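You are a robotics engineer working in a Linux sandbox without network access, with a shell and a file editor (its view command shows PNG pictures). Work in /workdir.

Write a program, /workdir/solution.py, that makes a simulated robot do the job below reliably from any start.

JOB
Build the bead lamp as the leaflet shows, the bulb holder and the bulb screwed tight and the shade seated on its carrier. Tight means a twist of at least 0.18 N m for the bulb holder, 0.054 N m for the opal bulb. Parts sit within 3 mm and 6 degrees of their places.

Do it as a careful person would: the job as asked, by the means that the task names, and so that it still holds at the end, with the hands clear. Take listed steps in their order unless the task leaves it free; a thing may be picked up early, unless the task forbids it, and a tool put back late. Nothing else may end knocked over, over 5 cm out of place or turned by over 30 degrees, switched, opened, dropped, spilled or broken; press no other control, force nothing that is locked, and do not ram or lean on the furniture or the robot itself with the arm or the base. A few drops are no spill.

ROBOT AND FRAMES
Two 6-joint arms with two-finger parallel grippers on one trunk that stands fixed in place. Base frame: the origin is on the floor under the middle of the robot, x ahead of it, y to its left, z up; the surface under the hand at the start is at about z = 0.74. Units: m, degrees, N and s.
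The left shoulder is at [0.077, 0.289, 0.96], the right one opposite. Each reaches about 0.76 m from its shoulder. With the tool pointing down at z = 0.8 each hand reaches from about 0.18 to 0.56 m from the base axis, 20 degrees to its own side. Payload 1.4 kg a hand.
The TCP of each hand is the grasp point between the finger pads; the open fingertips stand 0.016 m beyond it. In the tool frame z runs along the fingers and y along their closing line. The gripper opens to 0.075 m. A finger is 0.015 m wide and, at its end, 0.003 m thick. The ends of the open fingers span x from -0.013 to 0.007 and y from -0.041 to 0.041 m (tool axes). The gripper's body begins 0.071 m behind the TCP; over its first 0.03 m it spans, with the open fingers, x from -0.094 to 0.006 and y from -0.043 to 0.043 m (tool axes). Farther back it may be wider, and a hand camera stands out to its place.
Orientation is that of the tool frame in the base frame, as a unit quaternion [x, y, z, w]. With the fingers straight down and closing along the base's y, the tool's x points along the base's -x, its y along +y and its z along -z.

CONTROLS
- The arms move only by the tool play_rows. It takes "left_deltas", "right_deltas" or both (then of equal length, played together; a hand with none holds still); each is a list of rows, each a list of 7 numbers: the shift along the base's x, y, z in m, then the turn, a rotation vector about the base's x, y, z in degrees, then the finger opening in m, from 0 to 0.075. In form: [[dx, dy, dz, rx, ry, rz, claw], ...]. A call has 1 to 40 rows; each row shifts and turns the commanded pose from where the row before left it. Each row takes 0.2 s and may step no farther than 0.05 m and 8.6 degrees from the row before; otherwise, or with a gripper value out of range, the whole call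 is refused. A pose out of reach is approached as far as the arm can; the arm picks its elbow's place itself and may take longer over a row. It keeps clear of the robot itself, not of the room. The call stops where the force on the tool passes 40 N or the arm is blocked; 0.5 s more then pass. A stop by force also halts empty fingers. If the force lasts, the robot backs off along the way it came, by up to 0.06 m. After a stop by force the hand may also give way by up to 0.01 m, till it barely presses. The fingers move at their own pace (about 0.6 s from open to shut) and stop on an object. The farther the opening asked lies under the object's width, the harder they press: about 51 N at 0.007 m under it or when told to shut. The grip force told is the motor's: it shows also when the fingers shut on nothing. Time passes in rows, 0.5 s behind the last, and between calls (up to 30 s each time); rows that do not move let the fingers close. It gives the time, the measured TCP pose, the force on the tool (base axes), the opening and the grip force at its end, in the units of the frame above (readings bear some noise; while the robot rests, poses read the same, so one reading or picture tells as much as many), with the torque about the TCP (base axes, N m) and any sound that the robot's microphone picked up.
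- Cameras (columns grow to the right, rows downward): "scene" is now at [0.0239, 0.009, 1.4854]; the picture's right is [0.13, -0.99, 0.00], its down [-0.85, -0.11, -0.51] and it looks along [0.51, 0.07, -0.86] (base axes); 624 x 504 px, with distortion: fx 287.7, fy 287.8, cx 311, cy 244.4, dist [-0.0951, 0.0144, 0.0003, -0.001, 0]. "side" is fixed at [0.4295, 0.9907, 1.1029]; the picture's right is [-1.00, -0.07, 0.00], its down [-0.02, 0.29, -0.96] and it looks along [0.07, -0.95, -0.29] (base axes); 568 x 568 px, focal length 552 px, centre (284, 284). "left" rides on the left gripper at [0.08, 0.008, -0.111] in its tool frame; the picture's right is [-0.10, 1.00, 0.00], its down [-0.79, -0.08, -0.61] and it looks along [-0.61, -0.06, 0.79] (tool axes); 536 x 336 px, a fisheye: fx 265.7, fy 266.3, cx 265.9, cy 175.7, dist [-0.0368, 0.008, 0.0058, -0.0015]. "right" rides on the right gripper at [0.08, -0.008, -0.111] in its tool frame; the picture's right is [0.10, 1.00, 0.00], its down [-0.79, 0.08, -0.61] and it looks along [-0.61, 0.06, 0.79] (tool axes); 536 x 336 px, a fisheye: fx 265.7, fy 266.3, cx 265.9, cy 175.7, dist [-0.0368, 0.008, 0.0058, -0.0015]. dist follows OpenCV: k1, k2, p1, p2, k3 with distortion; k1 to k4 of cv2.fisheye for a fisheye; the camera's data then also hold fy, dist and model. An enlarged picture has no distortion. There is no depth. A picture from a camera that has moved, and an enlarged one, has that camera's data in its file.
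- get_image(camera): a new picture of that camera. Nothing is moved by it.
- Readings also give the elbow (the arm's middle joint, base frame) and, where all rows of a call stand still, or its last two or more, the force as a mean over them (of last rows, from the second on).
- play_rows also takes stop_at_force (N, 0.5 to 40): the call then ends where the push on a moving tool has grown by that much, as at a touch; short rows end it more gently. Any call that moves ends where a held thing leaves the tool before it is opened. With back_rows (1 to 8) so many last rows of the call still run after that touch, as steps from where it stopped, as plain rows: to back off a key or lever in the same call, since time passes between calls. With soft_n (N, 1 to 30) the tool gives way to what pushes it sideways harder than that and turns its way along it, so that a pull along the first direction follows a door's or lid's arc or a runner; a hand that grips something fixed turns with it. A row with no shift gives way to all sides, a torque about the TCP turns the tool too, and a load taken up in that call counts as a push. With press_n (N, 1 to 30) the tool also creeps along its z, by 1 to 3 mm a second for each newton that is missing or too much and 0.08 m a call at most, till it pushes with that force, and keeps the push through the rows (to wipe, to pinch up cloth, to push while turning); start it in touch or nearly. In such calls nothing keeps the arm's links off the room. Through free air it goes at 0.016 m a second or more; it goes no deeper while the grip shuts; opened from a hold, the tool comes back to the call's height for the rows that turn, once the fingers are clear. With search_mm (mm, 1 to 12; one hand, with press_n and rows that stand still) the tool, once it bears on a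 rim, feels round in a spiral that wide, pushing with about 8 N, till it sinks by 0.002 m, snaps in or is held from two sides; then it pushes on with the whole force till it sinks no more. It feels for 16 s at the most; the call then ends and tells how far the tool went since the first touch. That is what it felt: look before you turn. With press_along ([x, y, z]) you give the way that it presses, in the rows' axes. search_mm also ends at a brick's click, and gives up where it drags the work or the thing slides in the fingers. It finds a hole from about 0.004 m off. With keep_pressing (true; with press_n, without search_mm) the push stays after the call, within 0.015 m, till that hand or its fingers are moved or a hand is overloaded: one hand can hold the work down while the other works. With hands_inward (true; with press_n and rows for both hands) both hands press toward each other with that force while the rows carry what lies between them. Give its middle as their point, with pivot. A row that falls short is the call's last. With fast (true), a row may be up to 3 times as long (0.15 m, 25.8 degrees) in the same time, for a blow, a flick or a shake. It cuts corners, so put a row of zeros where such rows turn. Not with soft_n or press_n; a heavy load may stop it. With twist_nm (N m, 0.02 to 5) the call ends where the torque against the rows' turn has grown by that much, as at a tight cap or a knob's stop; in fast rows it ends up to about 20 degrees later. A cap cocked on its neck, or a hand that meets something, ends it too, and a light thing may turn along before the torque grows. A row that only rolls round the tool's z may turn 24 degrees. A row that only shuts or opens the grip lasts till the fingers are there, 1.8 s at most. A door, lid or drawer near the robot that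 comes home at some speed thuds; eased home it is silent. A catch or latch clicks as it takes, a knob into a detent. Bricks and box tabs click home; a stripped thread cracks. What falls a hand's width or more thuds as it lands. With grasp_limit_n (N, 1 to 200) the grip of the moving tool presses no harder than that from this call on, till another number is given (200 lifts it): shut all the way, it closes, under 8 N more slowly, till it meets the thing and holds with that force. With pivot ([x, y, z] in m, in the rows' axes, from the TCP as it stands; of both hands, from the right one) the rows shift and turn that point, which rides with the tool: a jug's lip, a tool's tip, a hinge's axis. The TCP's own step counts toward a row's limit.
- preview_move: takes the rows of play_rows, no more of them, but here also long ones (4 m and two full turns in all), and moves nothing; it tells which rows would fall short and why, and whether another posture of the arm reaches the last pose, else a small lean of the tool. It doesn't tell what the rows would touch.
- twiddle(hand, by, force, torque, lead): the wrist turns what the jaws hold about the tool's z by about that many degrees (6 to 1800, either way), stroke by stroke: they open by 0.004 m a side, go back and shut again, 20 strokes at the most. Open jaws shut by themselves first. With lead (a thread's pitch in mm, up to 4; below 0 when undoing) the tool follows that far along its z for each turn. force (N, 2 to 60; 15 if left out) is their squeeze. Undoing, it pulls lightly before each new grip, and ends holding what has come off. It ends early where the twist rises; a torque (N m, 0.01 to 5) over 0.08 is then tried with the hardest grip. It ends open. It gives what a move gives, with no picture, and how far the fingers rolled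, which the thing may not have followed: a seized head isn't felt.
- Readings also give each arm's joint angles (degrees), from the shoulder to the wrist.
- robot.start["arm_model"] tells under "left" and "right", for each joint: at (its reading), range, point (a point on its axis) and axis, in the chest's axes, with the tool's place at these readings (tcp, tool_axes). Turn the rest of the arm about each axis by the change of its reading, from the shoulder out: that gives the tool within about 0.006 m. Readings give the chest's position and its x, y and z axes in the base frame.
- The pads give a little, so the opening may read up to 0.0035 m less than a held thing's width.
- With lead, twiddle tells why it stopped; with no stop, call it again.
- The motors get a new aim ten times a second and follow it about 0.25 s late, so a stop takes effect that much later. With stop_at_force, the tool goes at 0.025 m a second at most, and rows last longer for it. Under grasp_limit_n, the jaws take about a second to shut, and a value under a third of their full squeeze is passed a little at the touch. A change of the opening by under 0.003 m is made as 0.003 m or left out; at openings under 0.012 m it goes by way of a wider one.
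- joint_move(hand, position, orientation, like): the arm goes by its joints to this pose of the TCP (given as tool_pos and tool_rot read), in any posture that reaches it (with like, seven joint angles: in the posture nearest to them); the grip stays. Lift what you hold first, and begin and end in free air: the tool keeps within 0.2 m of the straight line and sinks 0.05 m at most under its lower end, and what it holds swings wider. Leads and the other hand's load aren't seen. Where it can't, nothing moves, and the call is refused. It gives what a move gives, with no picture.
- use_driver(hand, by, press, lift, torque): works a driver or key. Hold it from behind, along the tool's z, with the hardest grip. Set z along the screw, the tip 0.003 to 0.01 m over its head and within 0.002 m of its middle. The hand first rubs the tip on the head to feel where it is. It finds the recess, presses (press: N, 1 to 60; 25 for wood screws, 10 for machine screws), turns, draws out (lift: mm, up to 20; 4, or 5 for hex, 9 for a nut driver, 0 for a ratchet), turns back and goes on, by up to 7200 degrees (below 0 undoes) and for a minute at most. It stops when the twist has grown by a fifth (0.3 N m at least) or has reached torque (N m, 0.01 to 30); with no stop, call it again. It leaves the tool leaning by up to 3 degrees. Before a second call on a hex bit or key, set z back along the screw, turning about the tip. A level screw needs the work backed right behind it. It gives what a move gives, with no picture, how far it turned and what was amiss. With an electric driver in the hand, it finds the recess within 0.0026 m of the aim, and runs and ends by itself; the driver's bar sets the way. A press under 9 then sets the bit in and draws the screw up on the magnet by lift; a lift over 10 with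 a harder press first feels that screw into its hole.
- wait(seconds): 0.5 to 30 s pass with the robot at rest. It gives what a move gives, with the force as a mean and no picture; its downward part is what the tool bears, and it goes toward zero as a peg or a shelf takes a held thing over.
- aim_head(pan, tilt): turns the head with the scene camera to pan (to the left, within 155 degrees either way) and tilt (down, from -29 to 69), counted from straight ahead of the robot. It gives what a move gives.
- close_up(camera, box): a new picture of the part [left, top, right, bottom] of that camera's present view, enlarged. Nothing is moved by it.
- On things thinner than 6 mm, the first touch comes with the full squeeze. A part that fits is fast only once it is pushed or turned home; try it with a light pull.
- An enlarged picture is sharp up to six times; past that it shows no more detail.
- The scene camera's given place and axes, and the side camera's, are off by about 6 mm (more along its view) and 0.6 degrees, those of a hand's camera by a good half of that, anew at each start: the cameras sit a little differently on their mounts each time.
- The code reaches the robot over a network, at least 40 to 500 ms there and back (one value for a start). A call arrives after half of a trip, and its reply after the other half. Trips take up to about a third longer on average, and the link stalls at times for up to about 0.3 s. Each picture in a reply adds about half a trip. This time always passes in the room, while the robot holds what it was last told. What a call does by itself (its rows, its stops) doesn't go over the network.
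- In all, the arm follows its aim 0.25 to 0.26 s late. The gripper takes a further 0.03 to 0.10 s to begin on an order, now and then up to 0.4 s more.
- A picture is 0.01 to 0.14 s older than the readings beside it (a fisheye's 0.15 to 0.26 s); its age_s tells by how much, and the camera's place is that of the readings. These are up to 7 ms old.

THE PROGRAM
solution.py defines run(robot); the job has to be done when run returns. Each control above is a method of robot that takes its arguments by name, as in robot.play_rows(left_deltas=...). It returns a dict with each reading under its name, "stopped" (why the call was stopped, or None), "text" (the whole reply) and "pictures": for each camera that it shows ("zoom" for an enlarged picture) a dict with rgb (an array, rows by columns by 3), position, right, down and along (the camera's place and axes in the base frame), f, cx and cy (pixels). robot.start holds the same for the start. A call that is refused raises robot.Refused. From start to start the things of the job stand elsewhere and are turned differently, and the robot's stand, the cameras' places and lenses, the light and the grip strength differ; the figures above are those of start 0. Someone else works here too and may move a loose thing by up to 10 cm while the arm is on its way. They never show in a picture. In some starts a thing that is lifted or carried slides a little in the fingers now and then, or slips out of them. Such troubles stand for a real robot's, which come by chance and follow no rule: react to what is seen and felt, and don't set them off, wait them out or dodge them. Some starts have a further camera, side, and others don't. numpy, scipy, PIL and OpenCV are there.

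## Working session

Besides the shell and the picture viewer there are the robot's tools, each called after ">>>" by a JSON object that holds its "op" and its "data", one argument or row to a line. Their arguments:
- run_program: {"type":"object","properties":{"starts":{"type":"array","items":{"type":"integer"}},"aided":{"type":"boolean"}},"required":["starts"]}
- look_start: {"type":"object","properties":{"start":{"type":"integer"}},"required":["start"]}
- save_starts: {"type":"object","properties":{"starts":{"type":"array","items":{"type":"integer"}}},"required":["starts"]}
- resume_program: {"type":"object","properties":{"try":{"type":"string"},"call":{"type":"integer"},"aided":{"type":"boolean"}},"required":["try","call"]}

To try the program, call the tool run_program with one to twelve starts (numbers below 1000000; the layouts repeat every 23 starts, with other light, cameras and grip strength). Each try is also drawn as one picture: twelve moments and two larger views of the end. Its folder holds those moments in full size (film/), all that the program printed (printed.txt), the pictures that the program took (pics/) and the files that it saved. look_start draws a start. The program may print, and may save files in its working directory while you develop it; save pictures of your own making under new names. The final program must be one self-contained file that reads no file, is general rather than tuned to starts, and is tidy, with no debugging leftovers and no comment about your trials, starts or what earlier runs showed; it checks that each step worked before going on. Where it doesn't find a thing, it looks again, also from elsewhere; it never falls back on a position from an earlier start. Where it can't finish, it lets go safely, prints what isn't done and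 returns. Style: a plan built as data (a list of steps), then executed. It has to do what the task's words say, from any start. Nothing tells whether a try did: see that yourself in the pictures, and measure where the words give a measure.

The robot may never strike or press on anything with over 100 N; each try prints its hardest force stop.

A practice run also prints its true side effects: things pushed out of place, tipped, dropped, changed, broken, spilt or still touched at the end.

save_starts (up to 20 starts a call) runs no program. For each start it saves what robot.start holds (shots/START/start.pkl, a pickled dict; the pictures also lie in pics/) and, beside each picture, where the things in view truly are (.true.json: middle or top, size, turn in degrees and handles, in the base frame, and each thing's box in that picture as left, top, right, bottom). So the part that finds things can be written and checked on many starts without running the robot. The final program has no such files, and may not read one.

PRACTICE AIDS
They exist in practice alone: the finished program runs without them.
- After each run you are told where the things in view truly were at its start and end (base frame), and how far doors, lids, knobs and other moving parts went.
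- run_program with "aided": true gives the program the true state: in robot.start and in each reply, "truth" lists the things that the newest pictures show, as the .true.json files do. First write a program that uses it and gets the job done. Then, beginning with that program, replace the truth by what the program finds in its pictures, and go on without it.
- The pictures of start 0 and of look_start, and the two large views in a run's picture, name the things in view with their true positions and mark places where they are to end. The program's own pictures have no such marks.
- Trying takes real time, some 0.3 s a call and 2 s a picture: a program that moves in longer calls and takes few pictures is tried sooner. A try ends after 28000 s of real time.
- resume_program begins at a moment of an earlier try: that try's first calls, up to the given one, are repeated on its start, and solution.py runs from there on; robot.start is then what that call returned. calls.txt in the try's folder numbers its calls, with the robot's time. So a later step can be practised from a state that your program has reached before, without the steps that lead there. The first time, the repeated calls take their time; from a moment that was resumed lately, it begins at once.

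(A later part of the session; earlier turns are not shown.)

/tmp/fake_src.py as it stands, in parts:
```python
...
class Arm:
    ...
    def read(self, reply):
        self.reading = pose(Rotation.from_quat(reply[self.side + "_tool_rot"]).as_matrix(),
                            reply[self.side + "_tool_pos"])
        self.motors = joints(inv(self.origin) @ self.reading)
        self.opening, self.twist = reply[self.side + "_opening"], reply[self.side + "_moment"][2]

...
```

>>> {"op": "run_program", "data": {
  "starts": [73,77,79,83,84,85,86,87,88,89,90,91],
  "aided": true
}}

```text
start 73: the program ran to its end; ended at 1187 s after 690 calls; force stops 0; side effects: none; picture: runs/033_start73/film.png
truly, at the start (base frame, m): weighted lamp foot middle [0.613, 0.02, 0.825], turned 29.0 degrees; blue lamp bead middle [0.378, 0.028, 0.759], turned -100.0 degrees; cream lamp bead middle [0.486, 0.201, 0.756], turned 135.0 degrees; red lamp bead middle [0.57, 0.253, 0.754], turned 109.0 degrees; green lamp bead middle [0.405, 0.158, 0.752], turned 71.0 degrees; brass shade carrier middle [0.465, 0.396, 0.748], turned 175.0 degrees; coiled rope shade middle [0.439, -0.233, 0.806], turned -86.0 degrees; bulb holder middle [0.456, -0.005, 0.753], turned -80.0 degrees; opal bulb middle [0.666, -0.169, 0.757], turned -168.0 degrees; drilled bulb block middle [0.57, -0.18, 0.751], turned -90.0 degrees
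truly, at the end (base frame, m): weighted lamp foot middle [0.378, -0.108, 0.825], turned 0.0 degrees; blue lamp bead middle [0.378, -0.107, 0.781], turned -116.0 degrees; cream lamp bead middle [0.378, -0.108, 0.816], turned 102.0 degrees; red lamp bead middle [0.378, -0.107, 0.847], turned 59.0 degrees; green lamp bead middle [0.378, -0.108, 0.874], turned 40.0 degrees; brass shade carrier middle [0.378, -0.108, 0.894], turned 87.0 degrees; coiled rope shade middle [0.379, -0.107, 0.955], turned -74.0 degrees; bulb holder middle [0.378, -0.108, 0.923], turned -98.0 degrees; opal bulb middle [0.378, -0.108, 0.962], turned 105.0 degrees
TROUBLE t=482 the holder slipped out of the fingers @ screw>thread>hover>travel>follow>follow>play
The lamp is built.

start 77: the program ran to its end; ended at 1262 s after 695 calls; force stops 0; side effects: none; picture: runs/033_start77/film.png
truly, at the start (base frame, m): weighted lamp foot middle [0.513, 0.0, 0.825], turned 76.0 degrees; blue lamp bead middle [0.51, 0.248, 0.759], turned -88.0 degrees; cream lamp bead middle [0.532, 0.386, 0.756], turned -20.0 degrees; red lamp bead middle [0.387, 0.146, 0.754], turned -119.0 degrees; green lamp bead middle [0.419, -0.141, 0.752], turned 89.0 degrees; brass shade carrier middle [0.464, 0.541, 0.748], turned -11.0 degrees; coiled rope shade middle [0.432, -0.307, 0.806], turned -120.0 degrees; bulb holder middle [0.678, -0.358, 0.753], turned 22.0 degrees; opal bulb middle [0.688, -0.126, 0.757], turned 70.0 degrees; drilled bulb block middle [0.57, -0.13, 0.751], turned -90.0 degrees
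truly, at the end (base frame, m): weighted lamp foot middle [0.377, 0.021, 0.825], turned 85.0 degrees; blue lamp bead middle [0.377, 0.021, 0.781], turned -139.0 degrees; cream lamp bead middle [0.377, 0.021, 0.816], turned -86.0 degrees; red lamp bead middle [0.377, 0.021, 0.847], turned -140.0 degrees; green lamp bead middle [0.377, 0.021, 0.874], turned 98.0 degrees; brass shade carrier middle [0.377, 0.021, 0.894], turned -81.0 degrees; coiled rope shade middle [0.376, 0.022, 0.955], turned -72.0 degrees; bulb holder middle [0.377, 0.021, 0.923], turned 132.0 degrees; opal bulb middle [0.377, 0.021, 0.962], turned 154.0 degrees
TROUBLE t=346 the carrier slipped out of the fingers @ thread>hover>fetch>take>move>follow>follow>play
TROUBLE t=1157 the shade slipped out of the fingers @ cover>hover>fetch>take>move>follow>follow>play
The lamp is built.

start 79: the program ran to its end; ended at 1170 s after 695 calls; force stops 0; side effects: none; picture: runs/033_start79/film.png
truly, at the start (base frame, m): weighted lamp foot middle [0.425, 0.159, 0.825], turned -172.0 degrees; blue lamp bead middle [0.292, 0.274, 0.759], turned 53.0 degrees; cream lamp bead middle [0.606, 0.317, 0.756], turned 151.0 degrees; red lamp bead middle [0.276, 0.169, 0.754], turned -96.0 degrees; green lamp bead middle [0.614, 0.215, 0.752], turned -151.0 degrees; brass shade carrier middle [0.375, 0.443, 0.748], turned 164.0 degrees; coiled rope shade middle [0.469, -0.215, 0.806], turned -50.0 degrees; bulb holder middle [0.539, 0.128, 0.753], turned 124.0 degrees; opal bulb middle [0.458, -0.091, 0.757], turned 82.0 degrees; drilled bulb block middle [0.563, -0.035, 0.751], turned -116.0 degrees
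truly, at the end (base frame, m): weighted lamp foot middle [0.292, 0.0, 0.825], turned 137.0 degrees; blue lamp bead middle [0.292, 0.0, 0.781], turned 43.0 degrees; cream lamp bead middle [0.292, 0.0, 0.816], turned 85.0 degrees; red lamp bead middle [0.292, 0.0, 0.847], turned -123.0 degrees; green lamp bead middle [0.292, 0.0, 0.874], turned 159.0 degrees; brass shade carrier middle [0.292, -0.001, 0.894], turned 84.0 degrees; coiled rope shade middle [0.293, 0.001, 0.955], turned -2.0 degrees; bulb holder middle [0.292, 0.0, 0.923], turned 68.0 degrees; opal bulb middle [0.292, 0.0, 0.962], turned 58.0 degrees
TROUBLE t=217 the red slipped out of the fingers @ thread>hover>fetch>take>move>follow>follow>play
TROUBLE t=469 the holder doesn't show in the fingers @ screw>thread>hover>see_over_lamp>see_held
TROUBLE t=824 the bulb slipped out of the fingers @ screw>thread>hover>fetch>take>move>follow>follow>play
The lamp is built.

start 83: the program ran to its end; ended at 927 s after 577 calls; force stops 0; side effects: none; picture: runs/033_start83/film.png
truly, at the start (base frame, m): weighted lamp foot middle [0.5, 0.12, 0.825], turned -90.0 degrees; blue lamp bead middle [0.331, 0.313, 0.759], turned -30.0 degrees; cream lamp bead middle [0.543, 0.309, 0.756], turned -61.0 degrees; red lamp bead middle [0.438, 0.229, 0.754], turned 82.0 degrees; green lamp bead middle [0.677, 0.235, 0.752], turned -174.0 degrees; brass shade carrier middle [0.461, 0.565, 0.748], turned -139.0 degrees; coiled rope shade middle [0.428, -0.191, 0.806], turned -176.0 degrees; bulb holder middle [0.41, -0.01, 0.753], turned 28.0 degrees; opal bulb middle [0.64, 0.03, 0.757], turned 49.0 degrees; drilled bulb block middle [0.52, -0.03, 0.751], turned -90.0 degrees
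truly, at the end (base frame, m): weighted lamp foot middle [0.341, 0.06, 0.825], turned -111.0 degrees; blue lamp bead middle [0.341, 0.061, 0.781], turned -81.0 degrees; cream lamp bead middle [0.341, 0.06, 0.816], turned -116.0 degrees; red lamp bead middle [0.34, 0.06, 0.847], turned 47.0 degrees; green lamp bead middle [0.34, 0.06, 0.874], turned 143.0 degrees; brass shade carrier middle [0.341, 0.06, 0.894], turned -171.0 degrees; coiled rope shade middle [0.341, 0.06, 0.955], turned -178.0 degrees; bulb holder middle [0.341, 0.06, 0.923], turned 137.0 degrees; opal bulb middle [0.341, 0.06, 0.962], turned 85.0 degrees
The lamp is built.

start 84: the program ran to its end; ended at 892 s after 545 calls; force stops 0; side effects: none; picture: runs/033_start84/film.png
truly, at the start (base frame, m): weighted lamp foot middle [0.305, -0.124, 0.825], turned 96.0 degrees; blue lamp bead middle [0.398, 0.149, 0.759], turned 19.0 degrees; cream lamp bead middle [0.425, 0.256, 0.756], turned 30.0 degrees; red lamp bead middle [0.538, 0.093, 0.754], turned -107.0 degrees; green lamp bead middle [0.275, 0.22, 0.752], turned 133.0 degrees; brass shade carrier middle [0.375, 0.438, 0.748], turned -108.0 degrees; coiled rope shade middle [0.493, -0.354, 0.806], turned 19.0 degrees; bulb holder middle [0.341, 0.012, 0.753], turned 70.0 degrees; opal bulb middle [0.507, -0.018, 0.757], turned 157.0 degrees; drilled bulb block middle [0.47, -0.13, 0.751], turned -90.0 degrees
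truly, at the end (base frame, m): weighted lamp foot middle [0.305, -0.125, 0.825], turned 94.0 degrees; blue lamp bead middle [0.305, -0.125, 0.781], turned 6.0 degrees; cream lamp bead middle [0.306, -0.125, 0.816], turned -29.0 degrees; red lamp bead middle [0.305, -0.125, 0.847], turned -137.0 degrees; green lamp bead middle [0.305, -0.125, 0.874], turned 85.0 degrees; brass shade carrier middle [0.305, -0.125, 0.894], turned 163.0 degrees; coiled rope shade middle [0.306, -0.124, 0.955], turned 72.0 degrees; bulb holder middle [0.305, -0.125, 0.923], turned 71.0 degrees; opal bulb middle [0.305, -0.125, 0.962], turned 170.0 degrees
TROUBLE t=31 the blue is not where it was @ thread>hover>fetch>take
The lamp is built.

start 85: the program ran to its end; ended at 1011 s after 614 calls; force stops 0; side effects: none; picture: runs/033_start85/film.png
truly, at the start (base frame, m): weighted lamp foot middle [0.537, 0.055, 0.825], turned -123.0 degrees; blue lamp bead middle [0.362, 0.14, 0.759], turned -105.0 degrees; cream lamp bead middle [0.429, -0.205, 0.756], turned 61.0 degrees; red lamp bead middle [0.445, 0.213, 0.754], turned 84.0 degrees; green lamp bead middle [0.342, 0.056, 0.752], turned -24.0 degrees; brass shade carrier middle [0.503, 0.366, 0.748], turned -91.0 degrees; coiled rope shade middle [0.482, -0.377, 0.806], turned -144.0 degrees; bulb holder middle [0.317, -0.038, 0.753], turned -124.0 degrees; opal bulb middle [0.531, -0.112, 0.764], turned 141.0 degrees; drilled bulb block middle [0.561, -0.148, 0.751], turned -125.0 degrees
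truly, at the end (base frame, m): weighted lamp foot middle [0.336, -0.095, 0.825], turned -156.0 degrees; blue lamp bead middle [0.337, -0.095, 0.781], turned -135.0 degrees; cream lamp bead middle [0.337, -0.094, 0.816], turned 76.0 degrees; red lamp bead middle [0.336, -0.095, 0.847], turned 36.0 degrees; green lamp bead middle [0.336, -0.094, 0.874], turned -42.0 degrees; brass shade carrier middle [0.337, -0.095, 0.894], turned 177.0 degrees; coiled rope shade middle [0.337, -0.094, 0.955], turned -103.0 degrees; bulb holder middle [0.336, -0.095, 0.923], turned 160.0 degrees; opal bulb middle [0.336, -0.095, 0.962], turned -180.0 degrees
The lamp is built.

start 86: the program ran to its end; ended at 1071 s after 668 calls; force stops 0; side effects: none; picture: runs/033_start86/film.png
truly, at the start (base frame, m): weighted lamp foot middle [0.291, -0.116, 0.825], turned 162.0 degrees; blue lamp bead middle [0.304, 0.03, 0.759], turned -4.0 degrees; cream lamp bead middle [0.394, 0.077, 0.756], turned -128.0 degrees; red lamp bead middle [0.222, 0.075, 0.754], turned 86.0 degrees; green lamp bead middle [0.478, -0.116, 0.752], turned 104.0 degrees; brass shade carrier middle [0.422, 0.316, 0.748], turned -161.0 degrees; coiled rope shade middle [0.424, -0.458, 0.806], turned 115.0 degrees; bulb holder middle [0.427, -0.014, 0.753], turned 178.0 degrees; opal bulb middle [0.58, -0.199, 0.757], turned -14.0 degrees; drilled bulb block middle [0.42, -0.28, 0.751], turned -90.0 degrees
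truly, at the end (base frame, m): weighted lamp foot middle [0.29, -0.118, 0.825], turned 161.0 degrees; blue lamp bead middle [0.29, -0.117, 0.781], turned -24.0 degrees; cream lamp bead middle [0.291, -0.118, 0.816], turned -128.0 degrees; red lamp bead middle [0.291, -0.118, 0.847], turned 117.0 degrees; green lamp bead middle [0.29, -0.118, 0.874], turned 117.0 degrees; brass shade carrier middle [0.291, -0.118, 0.894], turned 162.0 degrees; coiled rope shade middle [0.29, -0.116, 0.955], turned 176.0 degrees; bulb holder middle [0.29, -0.118, 0.923], turned 59.0 degrees; opal bulb middle [0.29, -0.118, 0.962], turned -78.0 degrees; drilled bulb block middle [0.42, -0.28, 0.751], turned -90.0 degrees
TROUBLE t=149 the red is not where it was @ thread>hover>fetch>take
The lamp is built.

start 87: the program ran to its end; ended at 1037 s after 665 calls; force stops 0; side effects: none; picture: runs/033_start87/film.png
truly, at the start (base frame, m): weighted lamp foot middle [0.467, 0.113, 0.825], turned -85.0 degrees; blue lamp bead middle [0.308, 0.101, 0.759], turned -130.0 degrees; cream lamp bead middle [0.584, 0.15, 0.756], turned -174.0 degrees; red lamp bead middle [0.349, 0.206, 0.754], turned 18.0 degrees; green lamp bead middle [0.431, -0.07, 0.752], turned 72.0 degrees; brass shade carrier middle [0.411, 0.467, 0.748], turned 32.0 degrees; coiled rope shade middle [0.555, -0.233, 0.806], turned 79.0 degrees; bulb holder middle [0.328, -0.08, 0.753], turned 67.0 degrees; opal bulb middle [0.626, -0.018, 0.757], turned 50.0 degrees; drilled bulb block middle [0.52, -0.08, 0.751], turned -90.0 degrees
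truly, at the end (base frame, m): weighted lamp foot middle [0.333, 0.089, 0.825], turned -105.0 degrees; blue lamp bead middle [0.334, 0.089, 0.781], turned -134.0 degrees; cream lamp bead middle [0.334, 0.089, 0.816], turned 136.0 degrees; red lamp bead middle [0.333, 0.089, 0.847], turned 15.0 degrees; green lamp bead middle [0.334, 0.089, 0.874], turned 98.0 degrees; brass shade carrier middle [0.334, 0.089, 0.894], turned -3.0 degrees; coiled rope shade middle [0.334, 0.089, 0.955], turned 135.0 degrees; bulb holder middle [0.333, 0.089, 0.923], turned -158.0 degrees; opal bulb middle [0.333, 0.089, 0.962], turned 143.0 degrees
The lamp is built.

start 88: the program ran to its end; ended at 1120 s after 702 calls; force stops 0; side effects: none; picture: runs/033_start88/film.png
truly, at the start (base frame, m): weighted lamp foot middle [0.487, 0.048, 0.825], turned 28.0 degrees; blue lamp bead middle [0.269, 0.14, 0.759], turned 157.0 degrees; cream lamp bead middle [0.309, 0.317, 0.756], turned 81.0 degrees; red lamp bead middle [0.37, 0.181, 0.754], turned -72.0 degrees; green lamp bead middle [0.528, 0.198, 0.752], turned 53.0 degrees; brass shade carrier middle [0.376, 0.504, 0.748], turned 53.0 degrees; coiled rope shade middle [0.265, -0.199, 0.806], turned -6.0 degrees; bulb holder middle [0.308, -0.053, 0.753], turned 32.0 degrees; opal bulb middle [0.554, -0.14, 0.757], turned 152.0 degrees; drilled bulb block middle [0.47, -0.13, 0.751], turned -90.0 degrees
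truly, at the end (base frame, m): weighted lamp foot middle [0.293, 0.017, 0.825], turned -23.0 degrees; blue lamp bead middle [0.294, 0.017, 0.781], turned 137.0 degrees; cream lamp bead middle [0.294, 0.017, 0.816], turned -13.0 degrees; red lamp bead middle [0.293, 0.016, 0.847], turned -108.0 degrees; green lamp bead middle [0.293, 0.017, 0.874], turned 18.0 degrees; brass shade carrier middle [0.293, 0.017, 0.894], turned 11.0 degrees; coiled rope shade middle [0.294, 0.015, 0.955], turned 22.0 degrees; bulb holder middle [0.293, 0.017, 0.923], turned -141.0 degrees; opal bulb middle [0.293, 0.017, 0.962], turned -142.0 degrees
TROUBLE t=66 the foot is not where it was @ stand>bring>fetch>take
TROUBLE t=178 the blue doesn't show on the lamp @ thread
The lamp is built.

start 89: the program ran to its end; ended at 949 s after 595 calls; force stops 0; side effects: none; picture: runs/033_start89/film.png
truly, at the start (base frame, m): weighted lamp foot middle [0.424, 0.224, 0.825], turned 112.0 degrees; blue lamp bead middle [0.275, 0.094, 0.759], turned 114.0 degrees; cream lamp bead middle [0.524, 0.069, 0.756], turned -146.0 degrees; red lamp bead middle [0.576, 0.153, 0.754], turned -39.0 degrees; green lamp bead middle [0.581, 0.249, 0.752], turned -51.0 degrees; brass shade carrier middle [0.495, 0.59, 0.748], turned -46.0 degrees; coiled rope shade middle [0.44, -0.261, 0.806], turned -55.0 degrees; bulb holder middle [0.355, 0.039, 0.753], turned -52.0 degrees; opal bulb middle [0.386, -0.053, 0.757], turned 64.0 degrees; drilled bulb block middle [0.47, -0.03, 0.751], turned -90.0 degrees
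truly, at the end (base frame, m): weighted lamp foot middle [0.287, -0.119, 0.825], turned 47.0 degrees; blue lamp bead middle [0.287, -0.118, 0.781], turned 65.0 degrees; cream lamp bead middle [0.287, -0.119, 0.816], turned 177.0 degrees; red lamp bead middle [0.287, -0.119, 0.847], turned -107.0 degrees; green lamp bead middle [0.287, -0.119, 0.874], turned -103.0 degrees; brass shade carrier middle [0.287, -0.119, 0.894], turned -96.0 degrees; coiled rope shade middle [0.286, -0.118, 0.955], turned -40.0 degrees; bulb holder middle [0.287, -0.119, 0.923], turned -147.0 degrees; opal bulb middle [0.287, -0.119, 0.962], turned -74.0 degrees
The lamp is built.

start 90: the program ran to its end; ended at 1034 s after 728 calls; force stops 0; side effects: bl bulb on the floor; picture: runs/033_start90/film.png
truly, at the start (base frame, m): weighted lamp foot middle [0.446, 0.108, 0.825], turned -90.0 degrees; blue lamp bead middle [0.322, 0.038, 0.759], turned -18.0 degrees; cream lamp bead middle [0.302, 0.28, 0.756], turned 178.0 degrees; red lamp bead middle [0.498, 0.294, 0.754], turned 103.0 degrees; green lamp bead middle [0.477, 0.223, 0.752], turned -93.0 degrees; brass shade carrier middle [0.373, 0.543, 0.748], turned 159.0 degrees; coiled rope shade middle [0.379, -0.259, 0.806], turned 115.0 degrees; bulb holder middle [0.6, 0.022, 0.753], turned -125.0 degrees; opal bulb middle [0.258, -0.105, 0.757], turned 133.0 degrees; drilled bulb block middle [0.47, -0.03, 0.751], turned -90.0 degrees
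truly, at the end (base frame, m): weighted lamp foot middle [0.286, -0.077, 0.825], turned -120.0 degrees; blue lamp bead middle [0.285, -0.077, 0.781], turned -20.0 degrees; cream lamp bead middle [0.285, -0.077, 0.816], turned 176.0 degrees; red lamp bead middle [0.285, -0.077, 0.847], turned 21.0 degrees; green lamp bead middle [0.286, -0.077, 0.874], turned -140.0 degrees; brass shade carrier middle [0.285, -0.077, 0.894], turned 88.0 degrees; coiled rope shade middle [0.423, -0.379, 0.806], turned 61.0 degrees; bulb holder middle [0.286, -0.077, 0.923], turned 72.0 degrees; opal bulb middle [-2.158, 0.493, 0.017], turned -76.0 degrees
TROUBLE t=55 the foot did not stay where it was put @ stand>bring>put_down
TROUBLE t=913 the bulb is not where it was @ screw>thread>hover>fetch>take
TROUBLE t=960 the bulb doesn't show on the lamp @ screw>see_screwed
TROUBLE t=976 the bulb doesn't show on the lamp @ screw>see_screwed
TROUBLE t=992 the bulb doesn't show on the lamp @ screw>see_screwed
TROUBLE t=1008 the bulb doesn't show on the lamp @ screw>see_screwed
TROUBLE t=1024 the bulb doesn't show on the lamp @ screw>see_screwed
Given up. Not done: screw in the bulb, seat the shade.

start 91: the program ran to its end; ended at 1005 s after 585 calls; force stops 0; side effects: none; picture: runs/033_start91/film.png
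truly, at the start (base frame, m): weighted lamp foot middle [0.465, 0.106, 0.825], turned 92.0 degrees; blue lamp bead middle [0.345, 0.25, 0.759], turned -114.0 degrees; cream lamp bead middle [0.645, 0.134, 0.756], turned 52.0 degrees; red lamp bead middle [0.309, 0.064, 0.754], turned 171.0 degrees; green lamp bead middle [0.308, -0.055, 0.752], turned 91.0 degrees; brass shade carrier middle [0.444, 0.47, 0.748], turned 23.0 degrees; coiled rope shade middle [0.654, -0.248, 0.806], turned 102.0 degrees; bulb holder middle [0.353, -0.174, 0.753], turned -176.0 degrees; opal bulb middle [0.622, 0.029, 0.757], turned 32.0 degrees; drilled bulb block middle [0.52, -0.08, 0.751], turned -90.0 degrees
truly, at the end (base frame, m): weighted lamp foot middle [0.332, 0.068, 0.825], turned 71.0 degrees; blue lamp bead middle [0.332, 0.068, 0.781], turned -150.0 degrees; cream lamp bead middle [0.332, 0.068, 0.816], turned 18.0 degrees; red lamp bead middle [0.332, 0.067, 0.847], turned 167.0 degrees; green lamp bead middle [0.332, 0.068, 0.874], turned 100.0 degrees; brass shade carrier middle [0.332, 0.068, 0.894], turned -81.0 degrees; coiled rope shade middle [0.333, 0.068, 0.955], turned 151.0 degrees; bulb holder middle [0.332, 0.068, 0.923], turned -149.0 degrees; opal bulb middle [0.332, 0.068, 0.962], turned 86.0 degrees
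TROUBLE t=216 the red is not where it was @ thread>hover>fetch>take
The lamp is built.
```

```bash
cd /workdir; d=runs/033_start90; grep -nE '^(STEP|TROUBLE|SURVEY|>>)' $d/log.txt | cut -c1-420; ls $d | grep -v look
```

```text
11:SURVEY 1 front 0.198 {'foot': [0.435, 0.109, 0.825, 0], 'shade': [0.37, -0.257, 0.806, 0], 'blue': [0.312, 0.039, 0.759, 0], 'red': [0.487, 0.294, 0.754, 0], 'green': [0.466, 0.223, 0.752, 0], 'block': [0.46, -0.029, 0.751, 0], 'cream': [0.291, 0.28, 0.756, 0], 'holder': [0.589, 0.023, 0.753, 90], 'carrier': [0.361, 0.542, 0.748, 0]} 11.9s
12:>> take  left foot  
27:>> put_down  left 
39:TROUBLE t=55 the foot did not stay where it was put @ stand>bring>put_down
40:>> recover 
41:>> free_hand  right
42:>> free_hand  left
49:SURVEY 2 front 0.198 {'shade': [0.37, -0.257, 0.806, 0], 'blue': [0.314, 0.038, 0.759, 0], 'red': [0.487, 0.295, 0.755, 0], 'green': [0.468, 0.224, 0.752, 0], 'block': [0.461, -0.029, 0.751, 0], 'cream': [0.291, 0.281, 0.757, 0], 'holder': [0.591, 0.023, 0.753, 90], 'carrier': [0.361, 0.542, 0.748, 0], 'foot': [0.258, -0.114, 0.825, 0]} 4.1s
50:>> take  left foot  
67:>> put_down  left 
79:STEP foot True t=94 dt=94 real=121 cpu=21
81:>> take  right blue  
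98:>> call_watcher  right 
106:>> enter  
107:>> align     
119:>> lower  right
125:>> seen_on_lamp   blue
127:STEP blue True t=161 dt=67 real=199 cpu=31
129:>> take  left cream  
148:>> call_watcher  left 
155:>> enter  
156:>> align     
180:>> lower  left
186:>> seen_on_lamp   cream
188:STEP cream True t=225 dt=64 real=275 cpu=39
190:>> take  left red  
205:>> call_watcher  left 
212:>> enter  
213:>> align     
241:>> align     
253:>> lower  left
259:>> seen_on_lamp   red
261:STEP red True t=294 dt=69 real=380 cpu=48
263:>> take  left green  
278:>> call_watcher  left 
285:>> enter  
286:>> align     
312:>> lower  left
318:>> seen_on_lamp   green
320:STEP green True t=347 dt=52 real=448 cpu=54
322:>> take  left carrier  
341:>> call_watcher  left 
348:>> enter  
349:>> align     
366:>> lower  left
372:>> seen_on_lamp   carrier
376:STEP carrier True t=402 dt=55 real=512 cpu=61
378:>> rake  holder shade
379:>> take  right shade  
417:>> put_down  right 
433:SURVEY 3 front 0.198 {'shade': [0.48, -0.342, 0.806, 0], 'blue': [0.277, -0.075, 0.781, 0], 'red': [0.277, -0.075, 0.848, 0], 'green': [0.277, -0.075, 0.874, 0], 'block': [0.461, -0.028, 0.751, 0], 'cream': [0.277, -0.075, 0.817, 0], 'carrier': [0.277, -0.075, 0.894, 0], 'foot': [0.277, -0.075, 0.825, 0], 'holder': [0.591, -0.15, 0.753, 90]} 3.6s
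434:>> rake  holder shade
435:>> take  right shade  
467:>> put_down  right 
485:SURVEY 4 front 0.198 {'shade': [0.417, -0.379, 0.806, 0], 'blue': [0.277, -0.075, 0.781, 0], 'red': [0.277, -0.075, 0.848, 0], 'green': [0.277, -0.075, 0.874, 0], 'block': [0.462, -0.028, 0.751, 0], 'cream': [0.277, -0.075, 0.817, 0], 'carrier': [0.277, -0.075, 0.894, 0], 'foot': [0.277, -0.075, 0.825, 0], 'holder': [0.511, -0.156, 0.753, 90]} 3.3s
486:>> take  right holder  
501:>> put_down  right 
519:>> take  left holder  
536:>> call_watcher  left 
543:>> enter  
544:>> align     
568:>> align     
597:>> seen_on_lamp   holder
782:STEP holder True t=862 dt=460 real=1018 cpu=100
786:SURVEY 5 front 0.198 {'shade': [0.416, -0.378, 0.806, 0], 'blue': [0.277, -0.077, 0.781, 0], 'red': [0.277, -0.077, 0.848, 0], 'green': [0.277, -0.077, 0.874, 0], 'block': [0.461, -0.03, 0.751, 0], 'cream': [0.277, -0.077, 0.817, 0], 'carrier': [0.277, -0.077, 0.893, 0], 'foot': [0.277, -0.078, 0.824, 0], 'holder': [0.277, -0.078, 0.922, 1]} 3.0s
787:>> search_lamp  
790:>> seen_on_lamp   bulb
796:>> seen_on_lamp   bulb
800:>> search_table  
804:>> take  left bulb  
810:TROUBLE t=913 the bulb is not where it was @ screw>thread>hover>fetch>take
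811:>> recover 
812:>> free_hand  right
817:>> free_hand  left
820:SURVEY 6 front 0.198 {'shade': [0.416, -0.378, 0.806, 0], 'blue': [0.277, -0.076, 0.781, 0], 'red': [0.277, -0.076, 0.848, 0], 'green': [0.277, -0.076, 0.874, 0], 'block': [0.462, -0.029, 0.751, 0], 'cream': [0.277, -0.076, 0.817, 0], 'carrier': [0.277, -0.076, 0.894, 0], 'foot': [0.277, -0.076, 0.825, 0], 'holder': [0.277, -0.076, 0.923, 0]} 2.4s
821:SURVEY 7 front 0.198 {'shade': [0.416, -0.378, 0.806, 0], 'blue': [0.277, -0.076, 0.781, 0], 'red': [0.277, -0.076, 0.848, 0], 'green': [0.277, -0.076, 0.874, 0], 'block': [0.462, -0.029, 0.751, 0], 'cream': [0.277, -0.076, 0.817, 0], 'carrier': [0.277, -0.076, 0.894, 0], 'foot': [0.277, -0.076, 0.825, 0], 'holder': [0.277, -0.076, 0.923, 0]} 2.4s
822:>> search_lamp  
825:>> seen_on_lamp   bulb
831:>> seen_on_lamp   bulb
841:TROUBLE t=960 the bulb doesn't show on the lamp @ screw>see_screwed
842:>> recover 
843:>> free_hand  right
848:>> free_hand  left
851:SURVEY 8 front 0.198 {'shade': [0.415, -0.377, 0.806, 0], 'blue': [0.277, -0.077, 0.781, 0], 'red': [0.277, -0.077, 0.848, 0], 'green': [0.277, -0.077, 0.874, 0], 'block': [0.462, -0.029, 0.751, 0], 'cream': [0.277, -0.077, 0.817, 0], 'carrier': [0.277, -0.077, 0.895, 0], 'foot': [0.277, -0.077, 0.826, 0], 'holder': [0.275, -0.075, 0.923, 5], 'bulb': [0.277, -0.077, 0.97, 0]} 0.7s
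858:TROUBLE t=976 the bulb doesn't show on the lamp @ screw>see_screwed
859:>> recover 
860:>> free_hand  right
865:>> free_hand  left
868:SURVEY 9 front 0.198 {'shade': [0.415, -0.377, 0.806, 0], 'blue': [0.277, -0.077, 0.781, 0], 'red': [0.277, -0.077, 0.847, 0], 'green': [0.277, -0.077, 0.874, 0], 'block': [0.462, -0.029, 0.751, 0], 'cream': [0.277, -0.077, 0.816, 0], 'carrier': [0.277, -0.077, 0.895, 0], 'foot': [0.277, -0.077, 0.826, 0], 'holder': [0.275, -0.075, 0.923, 5], 'bulb': [0.277, -0.077, 0.97, 0]} 0.7s
875:TROUBLE t=992 the bulb doesn't show on the lamp @ screw>see_screwed
876:>> recover 
877:>> free_hand  right
882:>> free_hand  left
885:SURVEY 10 front 0.198 {'shade': [0.415, -0.378, 0.806, 0], 'blue': [0.277, -0.077, 0.781, 0], 'red': [0.277, -0.077, 0.847, 0], 'green': [0.278, -0.077, 0.874, 0], 'block': [0.462, -0.029, 0.751, 0], 'cream': [0.277, -0.077, 0.817, 0], 'carrier': [0.277, -0.077, 0.895, 0], 'foot': [0.277, -0.076, 0.826, 0], 'holder': [0.275, -0.075, 0.923, 5], 'bulb': [0.277, -0.077, 0.97, 0]} 0.7s
892:TROUBLE t=1008 the bulb doesn't show on the lamp @ screw>see_screwed
893:>> recover 
894:>> free_hand  right
899:>> free_hand  left
902:SURVEY 11 front 0.198 {'shade': [0.415, -0.378, 0.806, 0], 'blue': [0.277, -0.077, 0.781, 0], 'red': [0.277, -0.077, 0.847, 0], 'green': [0.278, -0.077, 0.874, 0], 'block': [0.462, -0.029, 0.751, 0], 'cream': [0.277, -0.077, 0.817, 0], 'carrier': [0.277, -0.077, 0.895, 0], 'foot': [0.277, -0.077, 0.826, 0], 'holder': [0.276, -0.075, 0.923, 4], 'bulb': [0.277, -0.077, 0.97, 0]} 0.7s
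909:TROUBLE t=1024 the bulb doesn't show on the lamp @ screw>see_screwed
910:STEP bulb False t=1024 dt=163 real=1172 cpu=133
911:>> free_hand  right
916:>> free_hand  left
blue.pkl
bulb.pkl
calls.txt
carrier.pkl
cream.pkl
film
film.png
foot.pkl
green.pkl
holder.pkl
lag.txt
log.txt
pics
printed.txt
red.pkl
solution.py
survey1.jpg
survey10.jpg
survey11.jpg
survey2.jpg
survey3.jpg
survey4.jpg
survey5.jpg
survey6.jpg
survey7.jpg
survey8.jpg
survey9.jpg
watchdog.txt
```

View /workdir/runs/033_start90/film.png

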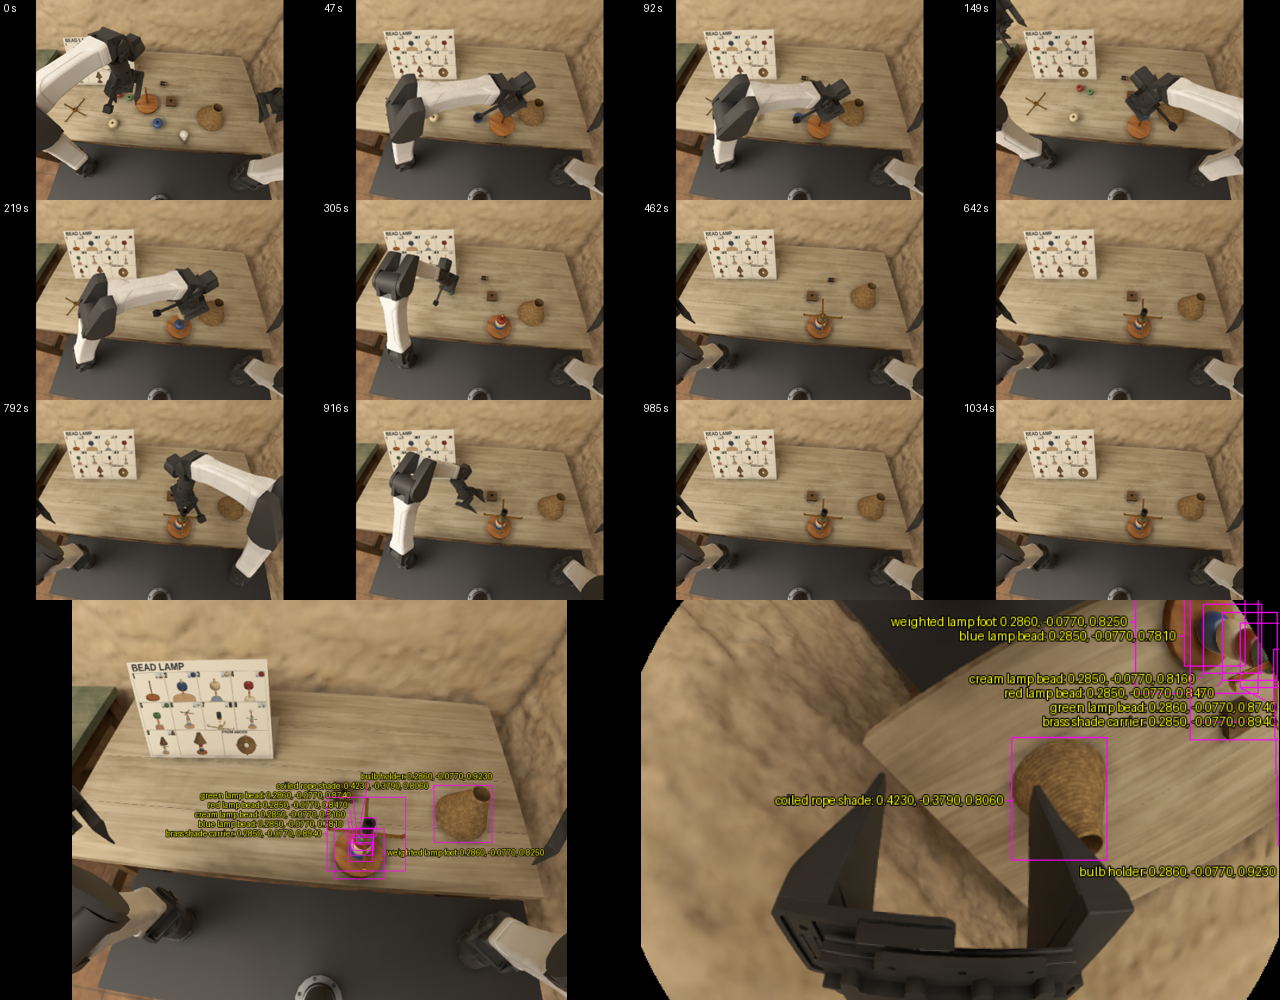

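```bash
cd /workdir; ls tools runs/033_start90/pics | head -60; cat tools/relook.py; python3 -c "
import cv2;im=cv2.imread('runs/033_start90/survey1.jpg');print(im.shape)"; for d in runs/0[23]*; do [ -f $d/log.txt ] && grep -m1 '^SURVEY 1 ' $d/log.txt | python3 -c "
import sys
l=sys.stdin.read()
m=[n for n in 'foot shade blue red green block bulb cream holder carrier'.split() if \"'%s'\"%n not in l]
if l and m: print('$d',m)"; done
```

```text
runs/033_start90/pics:
000_left.json
000_left.png
000_right.json
000_right.png
000_scene.json
000_scene.png
000_side.json
000_side.png
001_right.json
001_right.png
002_left.json
002_left.png
010_scene.json
010_scene.png
011_zoom.json
011_zoom.png
012_zoom.json
012_zoom.png
013_zoom.json
013_zoom.png
014_zoom.json
014_zoom.png
015_zoom.json
015_zoom.png
016_zoom.json
016_zoom.png
019_left.json
019_left.png
021_left.json
021_left.png
027_left.json
027_left.png
030_left.json
030_left.png
036_left.json
036_left.png
043_scene.json
043_scene.png
044_zoom.json
044_zoom.png
045_zoom.json
045_zoom.png
046_zoom.json
046_zoom.png
047_zoom.json
047_zoom.png
048_zoom.json
048_zoom.png
049_zoom.json
049_zoom.png
052_left.json
052_left.png
054_left.json
054_left.png
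061_left.json
061_left.png
064_left.json
064_left.png
070_left.json
"""Offline replay of logged looks."""
import sys,os,time,pickle,glob,re,json
os.environ['OMP_NUM_THREADS']='1';os.environ['OPENBLAS_NUM_THREADS']='1'
import numpy as np
_src='\n'.join(re.sub(r'^from [a-z]_\w+ import \*\n','',open(f).read(),flags=re.M) for f in sorted(glob.glob(os.environ.get('SRC','/workdir/src')+'/[a-z]_*.py')))
exec(compile(_src,'src','exec'));cv2.setNumThreads(1)
np.set_printoptions(precision=1,suppress=True,linewidth=170)
MM=np.array([1e3,1e3,1e3,57.3,57.3,57.3])
HH=dict(foot=85,blue=19,cream=16.5,red=14.5,green=12,carrier=8,shade=66,holder=21,bulb=35,block=11)
def _pic(f):
    d=json.load(open(f[:-4]+'.json'));d['rgb']=cv2.imread(f)[:,:,::-1];return d
class Tape:
    def __init__(s,run,n):
        fs=[f for f in sorted(glob.glob('/workdir/runs/%s/pics/*.png'%run),key=lambda f:int(os.path.basename(f).split('_')[0])) if not os.path.basename(f).startswith('000')]
        s.fs=fs[sum(int(l.split()[0])<=n and l.split()[3] in('get_image','close_up') for l in open('/workdir/runs/%s/calls.txt'%run)):]
        s.start=pickle.load(open('/workdir/runs/%s/foot.pkl'%run,'rb'))['start']
    def get_image(s,camera):
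        while not s.fs[0].endswith('_%s.png'%camera): s.fs.pop(0)
        return dict(pictures={camera:_pic(s.fs.pop(0))})
    def close_up(s,camera,box):
        assert 'zoom' in s.fs[0],s.fs[0]
        return dict(pictures={'zoom':_pic(s.fs.pop(0))})
def load(run,k):
    d=pickle.load(open('/workdir/runs/%s/look%03d.pkl'%(run,k),'rb'));room=Room(Tape(run,d['n']))
    room.things={n:Thing(n,SHAPES[n],T) for n,T in d['things'].items()};room.lamp=[room.things[n] for n in d['lamp']];room.front=d['front'];room.head=d['head']
    for n,t in room.things.items(): t.doubt,t.tight=d['doubts'][n],n in d.get('tight',[])
    room.fixtures+=[Thing('leaflet',[Piece(p,None)],T) for p,T in d['fixtures']]
    for a,s in zip(room.arms,d['arms']):
        a.model.x,a.model.P=s.pop('x'),s.pop('P');h=s.pop('held');a.__dict__.update(s);a.held=room.things[h] if h else None
    arms=[a for s in d['sides'] for a in room.arms if a.side==s]
    return room,arms,[room.things[x] if isinstance(x,str) else x for x in d['args']],d['truth']
LAST=[None];_match=match
def match(room,eyes,*a,**k):
    r=_match(room,eyes,*a,**k);LAST[0]=eyes,r[1];return r
def draw(v,things,only=None,crop=None):
    im=(255*(v.rgb[:,:,::-1]/255.)**0.8).astype(np.uint8).copy();k=1
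    if crop is not None:
        uv=v.project(apply(crop.T,crop.dots));c=(uv.min(0)+uv.max(0))/2;h=0.65*(uv.max(0)-uv.min(0)).max();k=200/h
        M=np.array([[k,0,200-k*c[0]],[0,k,200-k*c[1]]]);im=cv2.warpAffine(im,M,(400,400),flags=cv2.INTER_CUBIC)
    for t in things:
        if t.name=='hand' or only and t is not only: continue
        P,uv,nr,col=outline(v,t,things)
        if len(P)<1: continue
        gain=v.f/np.linalg.norm(P.mean(0)-v.T[:3,3]);o,q=snap(v,uv,nr,col,max(2.5,0.0006*gain),gain,0.7*(t.name in BEADS))
        for p,oo,qq in zip(uv,o,q):
            if crop is not None: p=M@np.r_[p,1]
            cv2.circle(im,tuple(int(x) for x in (p*16)),18,(0,255,0) if qq>0.3 else (0,0,255) if qq<0.1 else (0,200,255),-1,cv2.LINE_AA,4)
    return im
def err(room,t,tr):
    """Estimate less truth, against the foot if it is seen."""
    if t.name not in tr: return np.full(3,np.nan)
    e=t.at(HH[t.name]/1e3)-np.array(tr[t.name]['centre'])
    if 'foot' in tr and t.name!='foot': e=e-(room.things['foot'].at(0.085)-tr['foot']['centre'])
    return 1e3*e
def relook(run,k,show=False,crop=True):
    room,arms,args,tr=load(run,k);t=args[0] if args else None;g0=arms[0].grip;T0=t.T if t else None;t0=time.time()
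    r=look(room,arms,*args);ims=None
    if show:
        eyes,ev=LAST[0];ims=[draw(e.views[-1],ev,crop=t if crop else None) for e in eyes]
    line='%s %d %s %.2f'%(run,k,t.name[:3],r.get(t,-1))+(' grip %s'%(gap(g0,arms[0].grip)*MM) if arms[0].held else ' moved %s'%(gap(T0,t.T)*MM))+' err %s tilt %.1f/%s %.1fs'%(err(room,t,tr),angle(t.axis,UP),tr.get(t.name,{}).get('tilt'),time.time()-t0)
    return line,ims,room,arms,t,r,tr
def sheet(ims,cols=4,name='/workdir/view/a.png'):
    h=max(i.shape[0] for i in ims);w=max(i.shape[1] for i in ims);ims=[np.pad(i,((0,h-i.shape[0]),(0,w-i.shape[1]),(0,0))) for i in ims]
    ims+=[ims[0]*0]*(-len(ims)%cols);cv2.imwrite(name,np.vstack([np.hstack(ims[i:i+cols]) for i in range(0,len(ims),cols)]))
if __name__=='__main__':
    ims=[]
    for a in sys.argv[1:]:
        run,ks=a.split(':')
        for k in ks.split(','):
            r=relook(run,int(k),True,not os.environ.get('FULL'));print(r[0]);ims+=r[1]
    sheet(ims,int(os.environ.get('COLS',4)))
(877, 1624, 3)
runs/023_start35 ['cream']
runs/023_start42 ['cream']
runs/033_start90 ['bulb']
```

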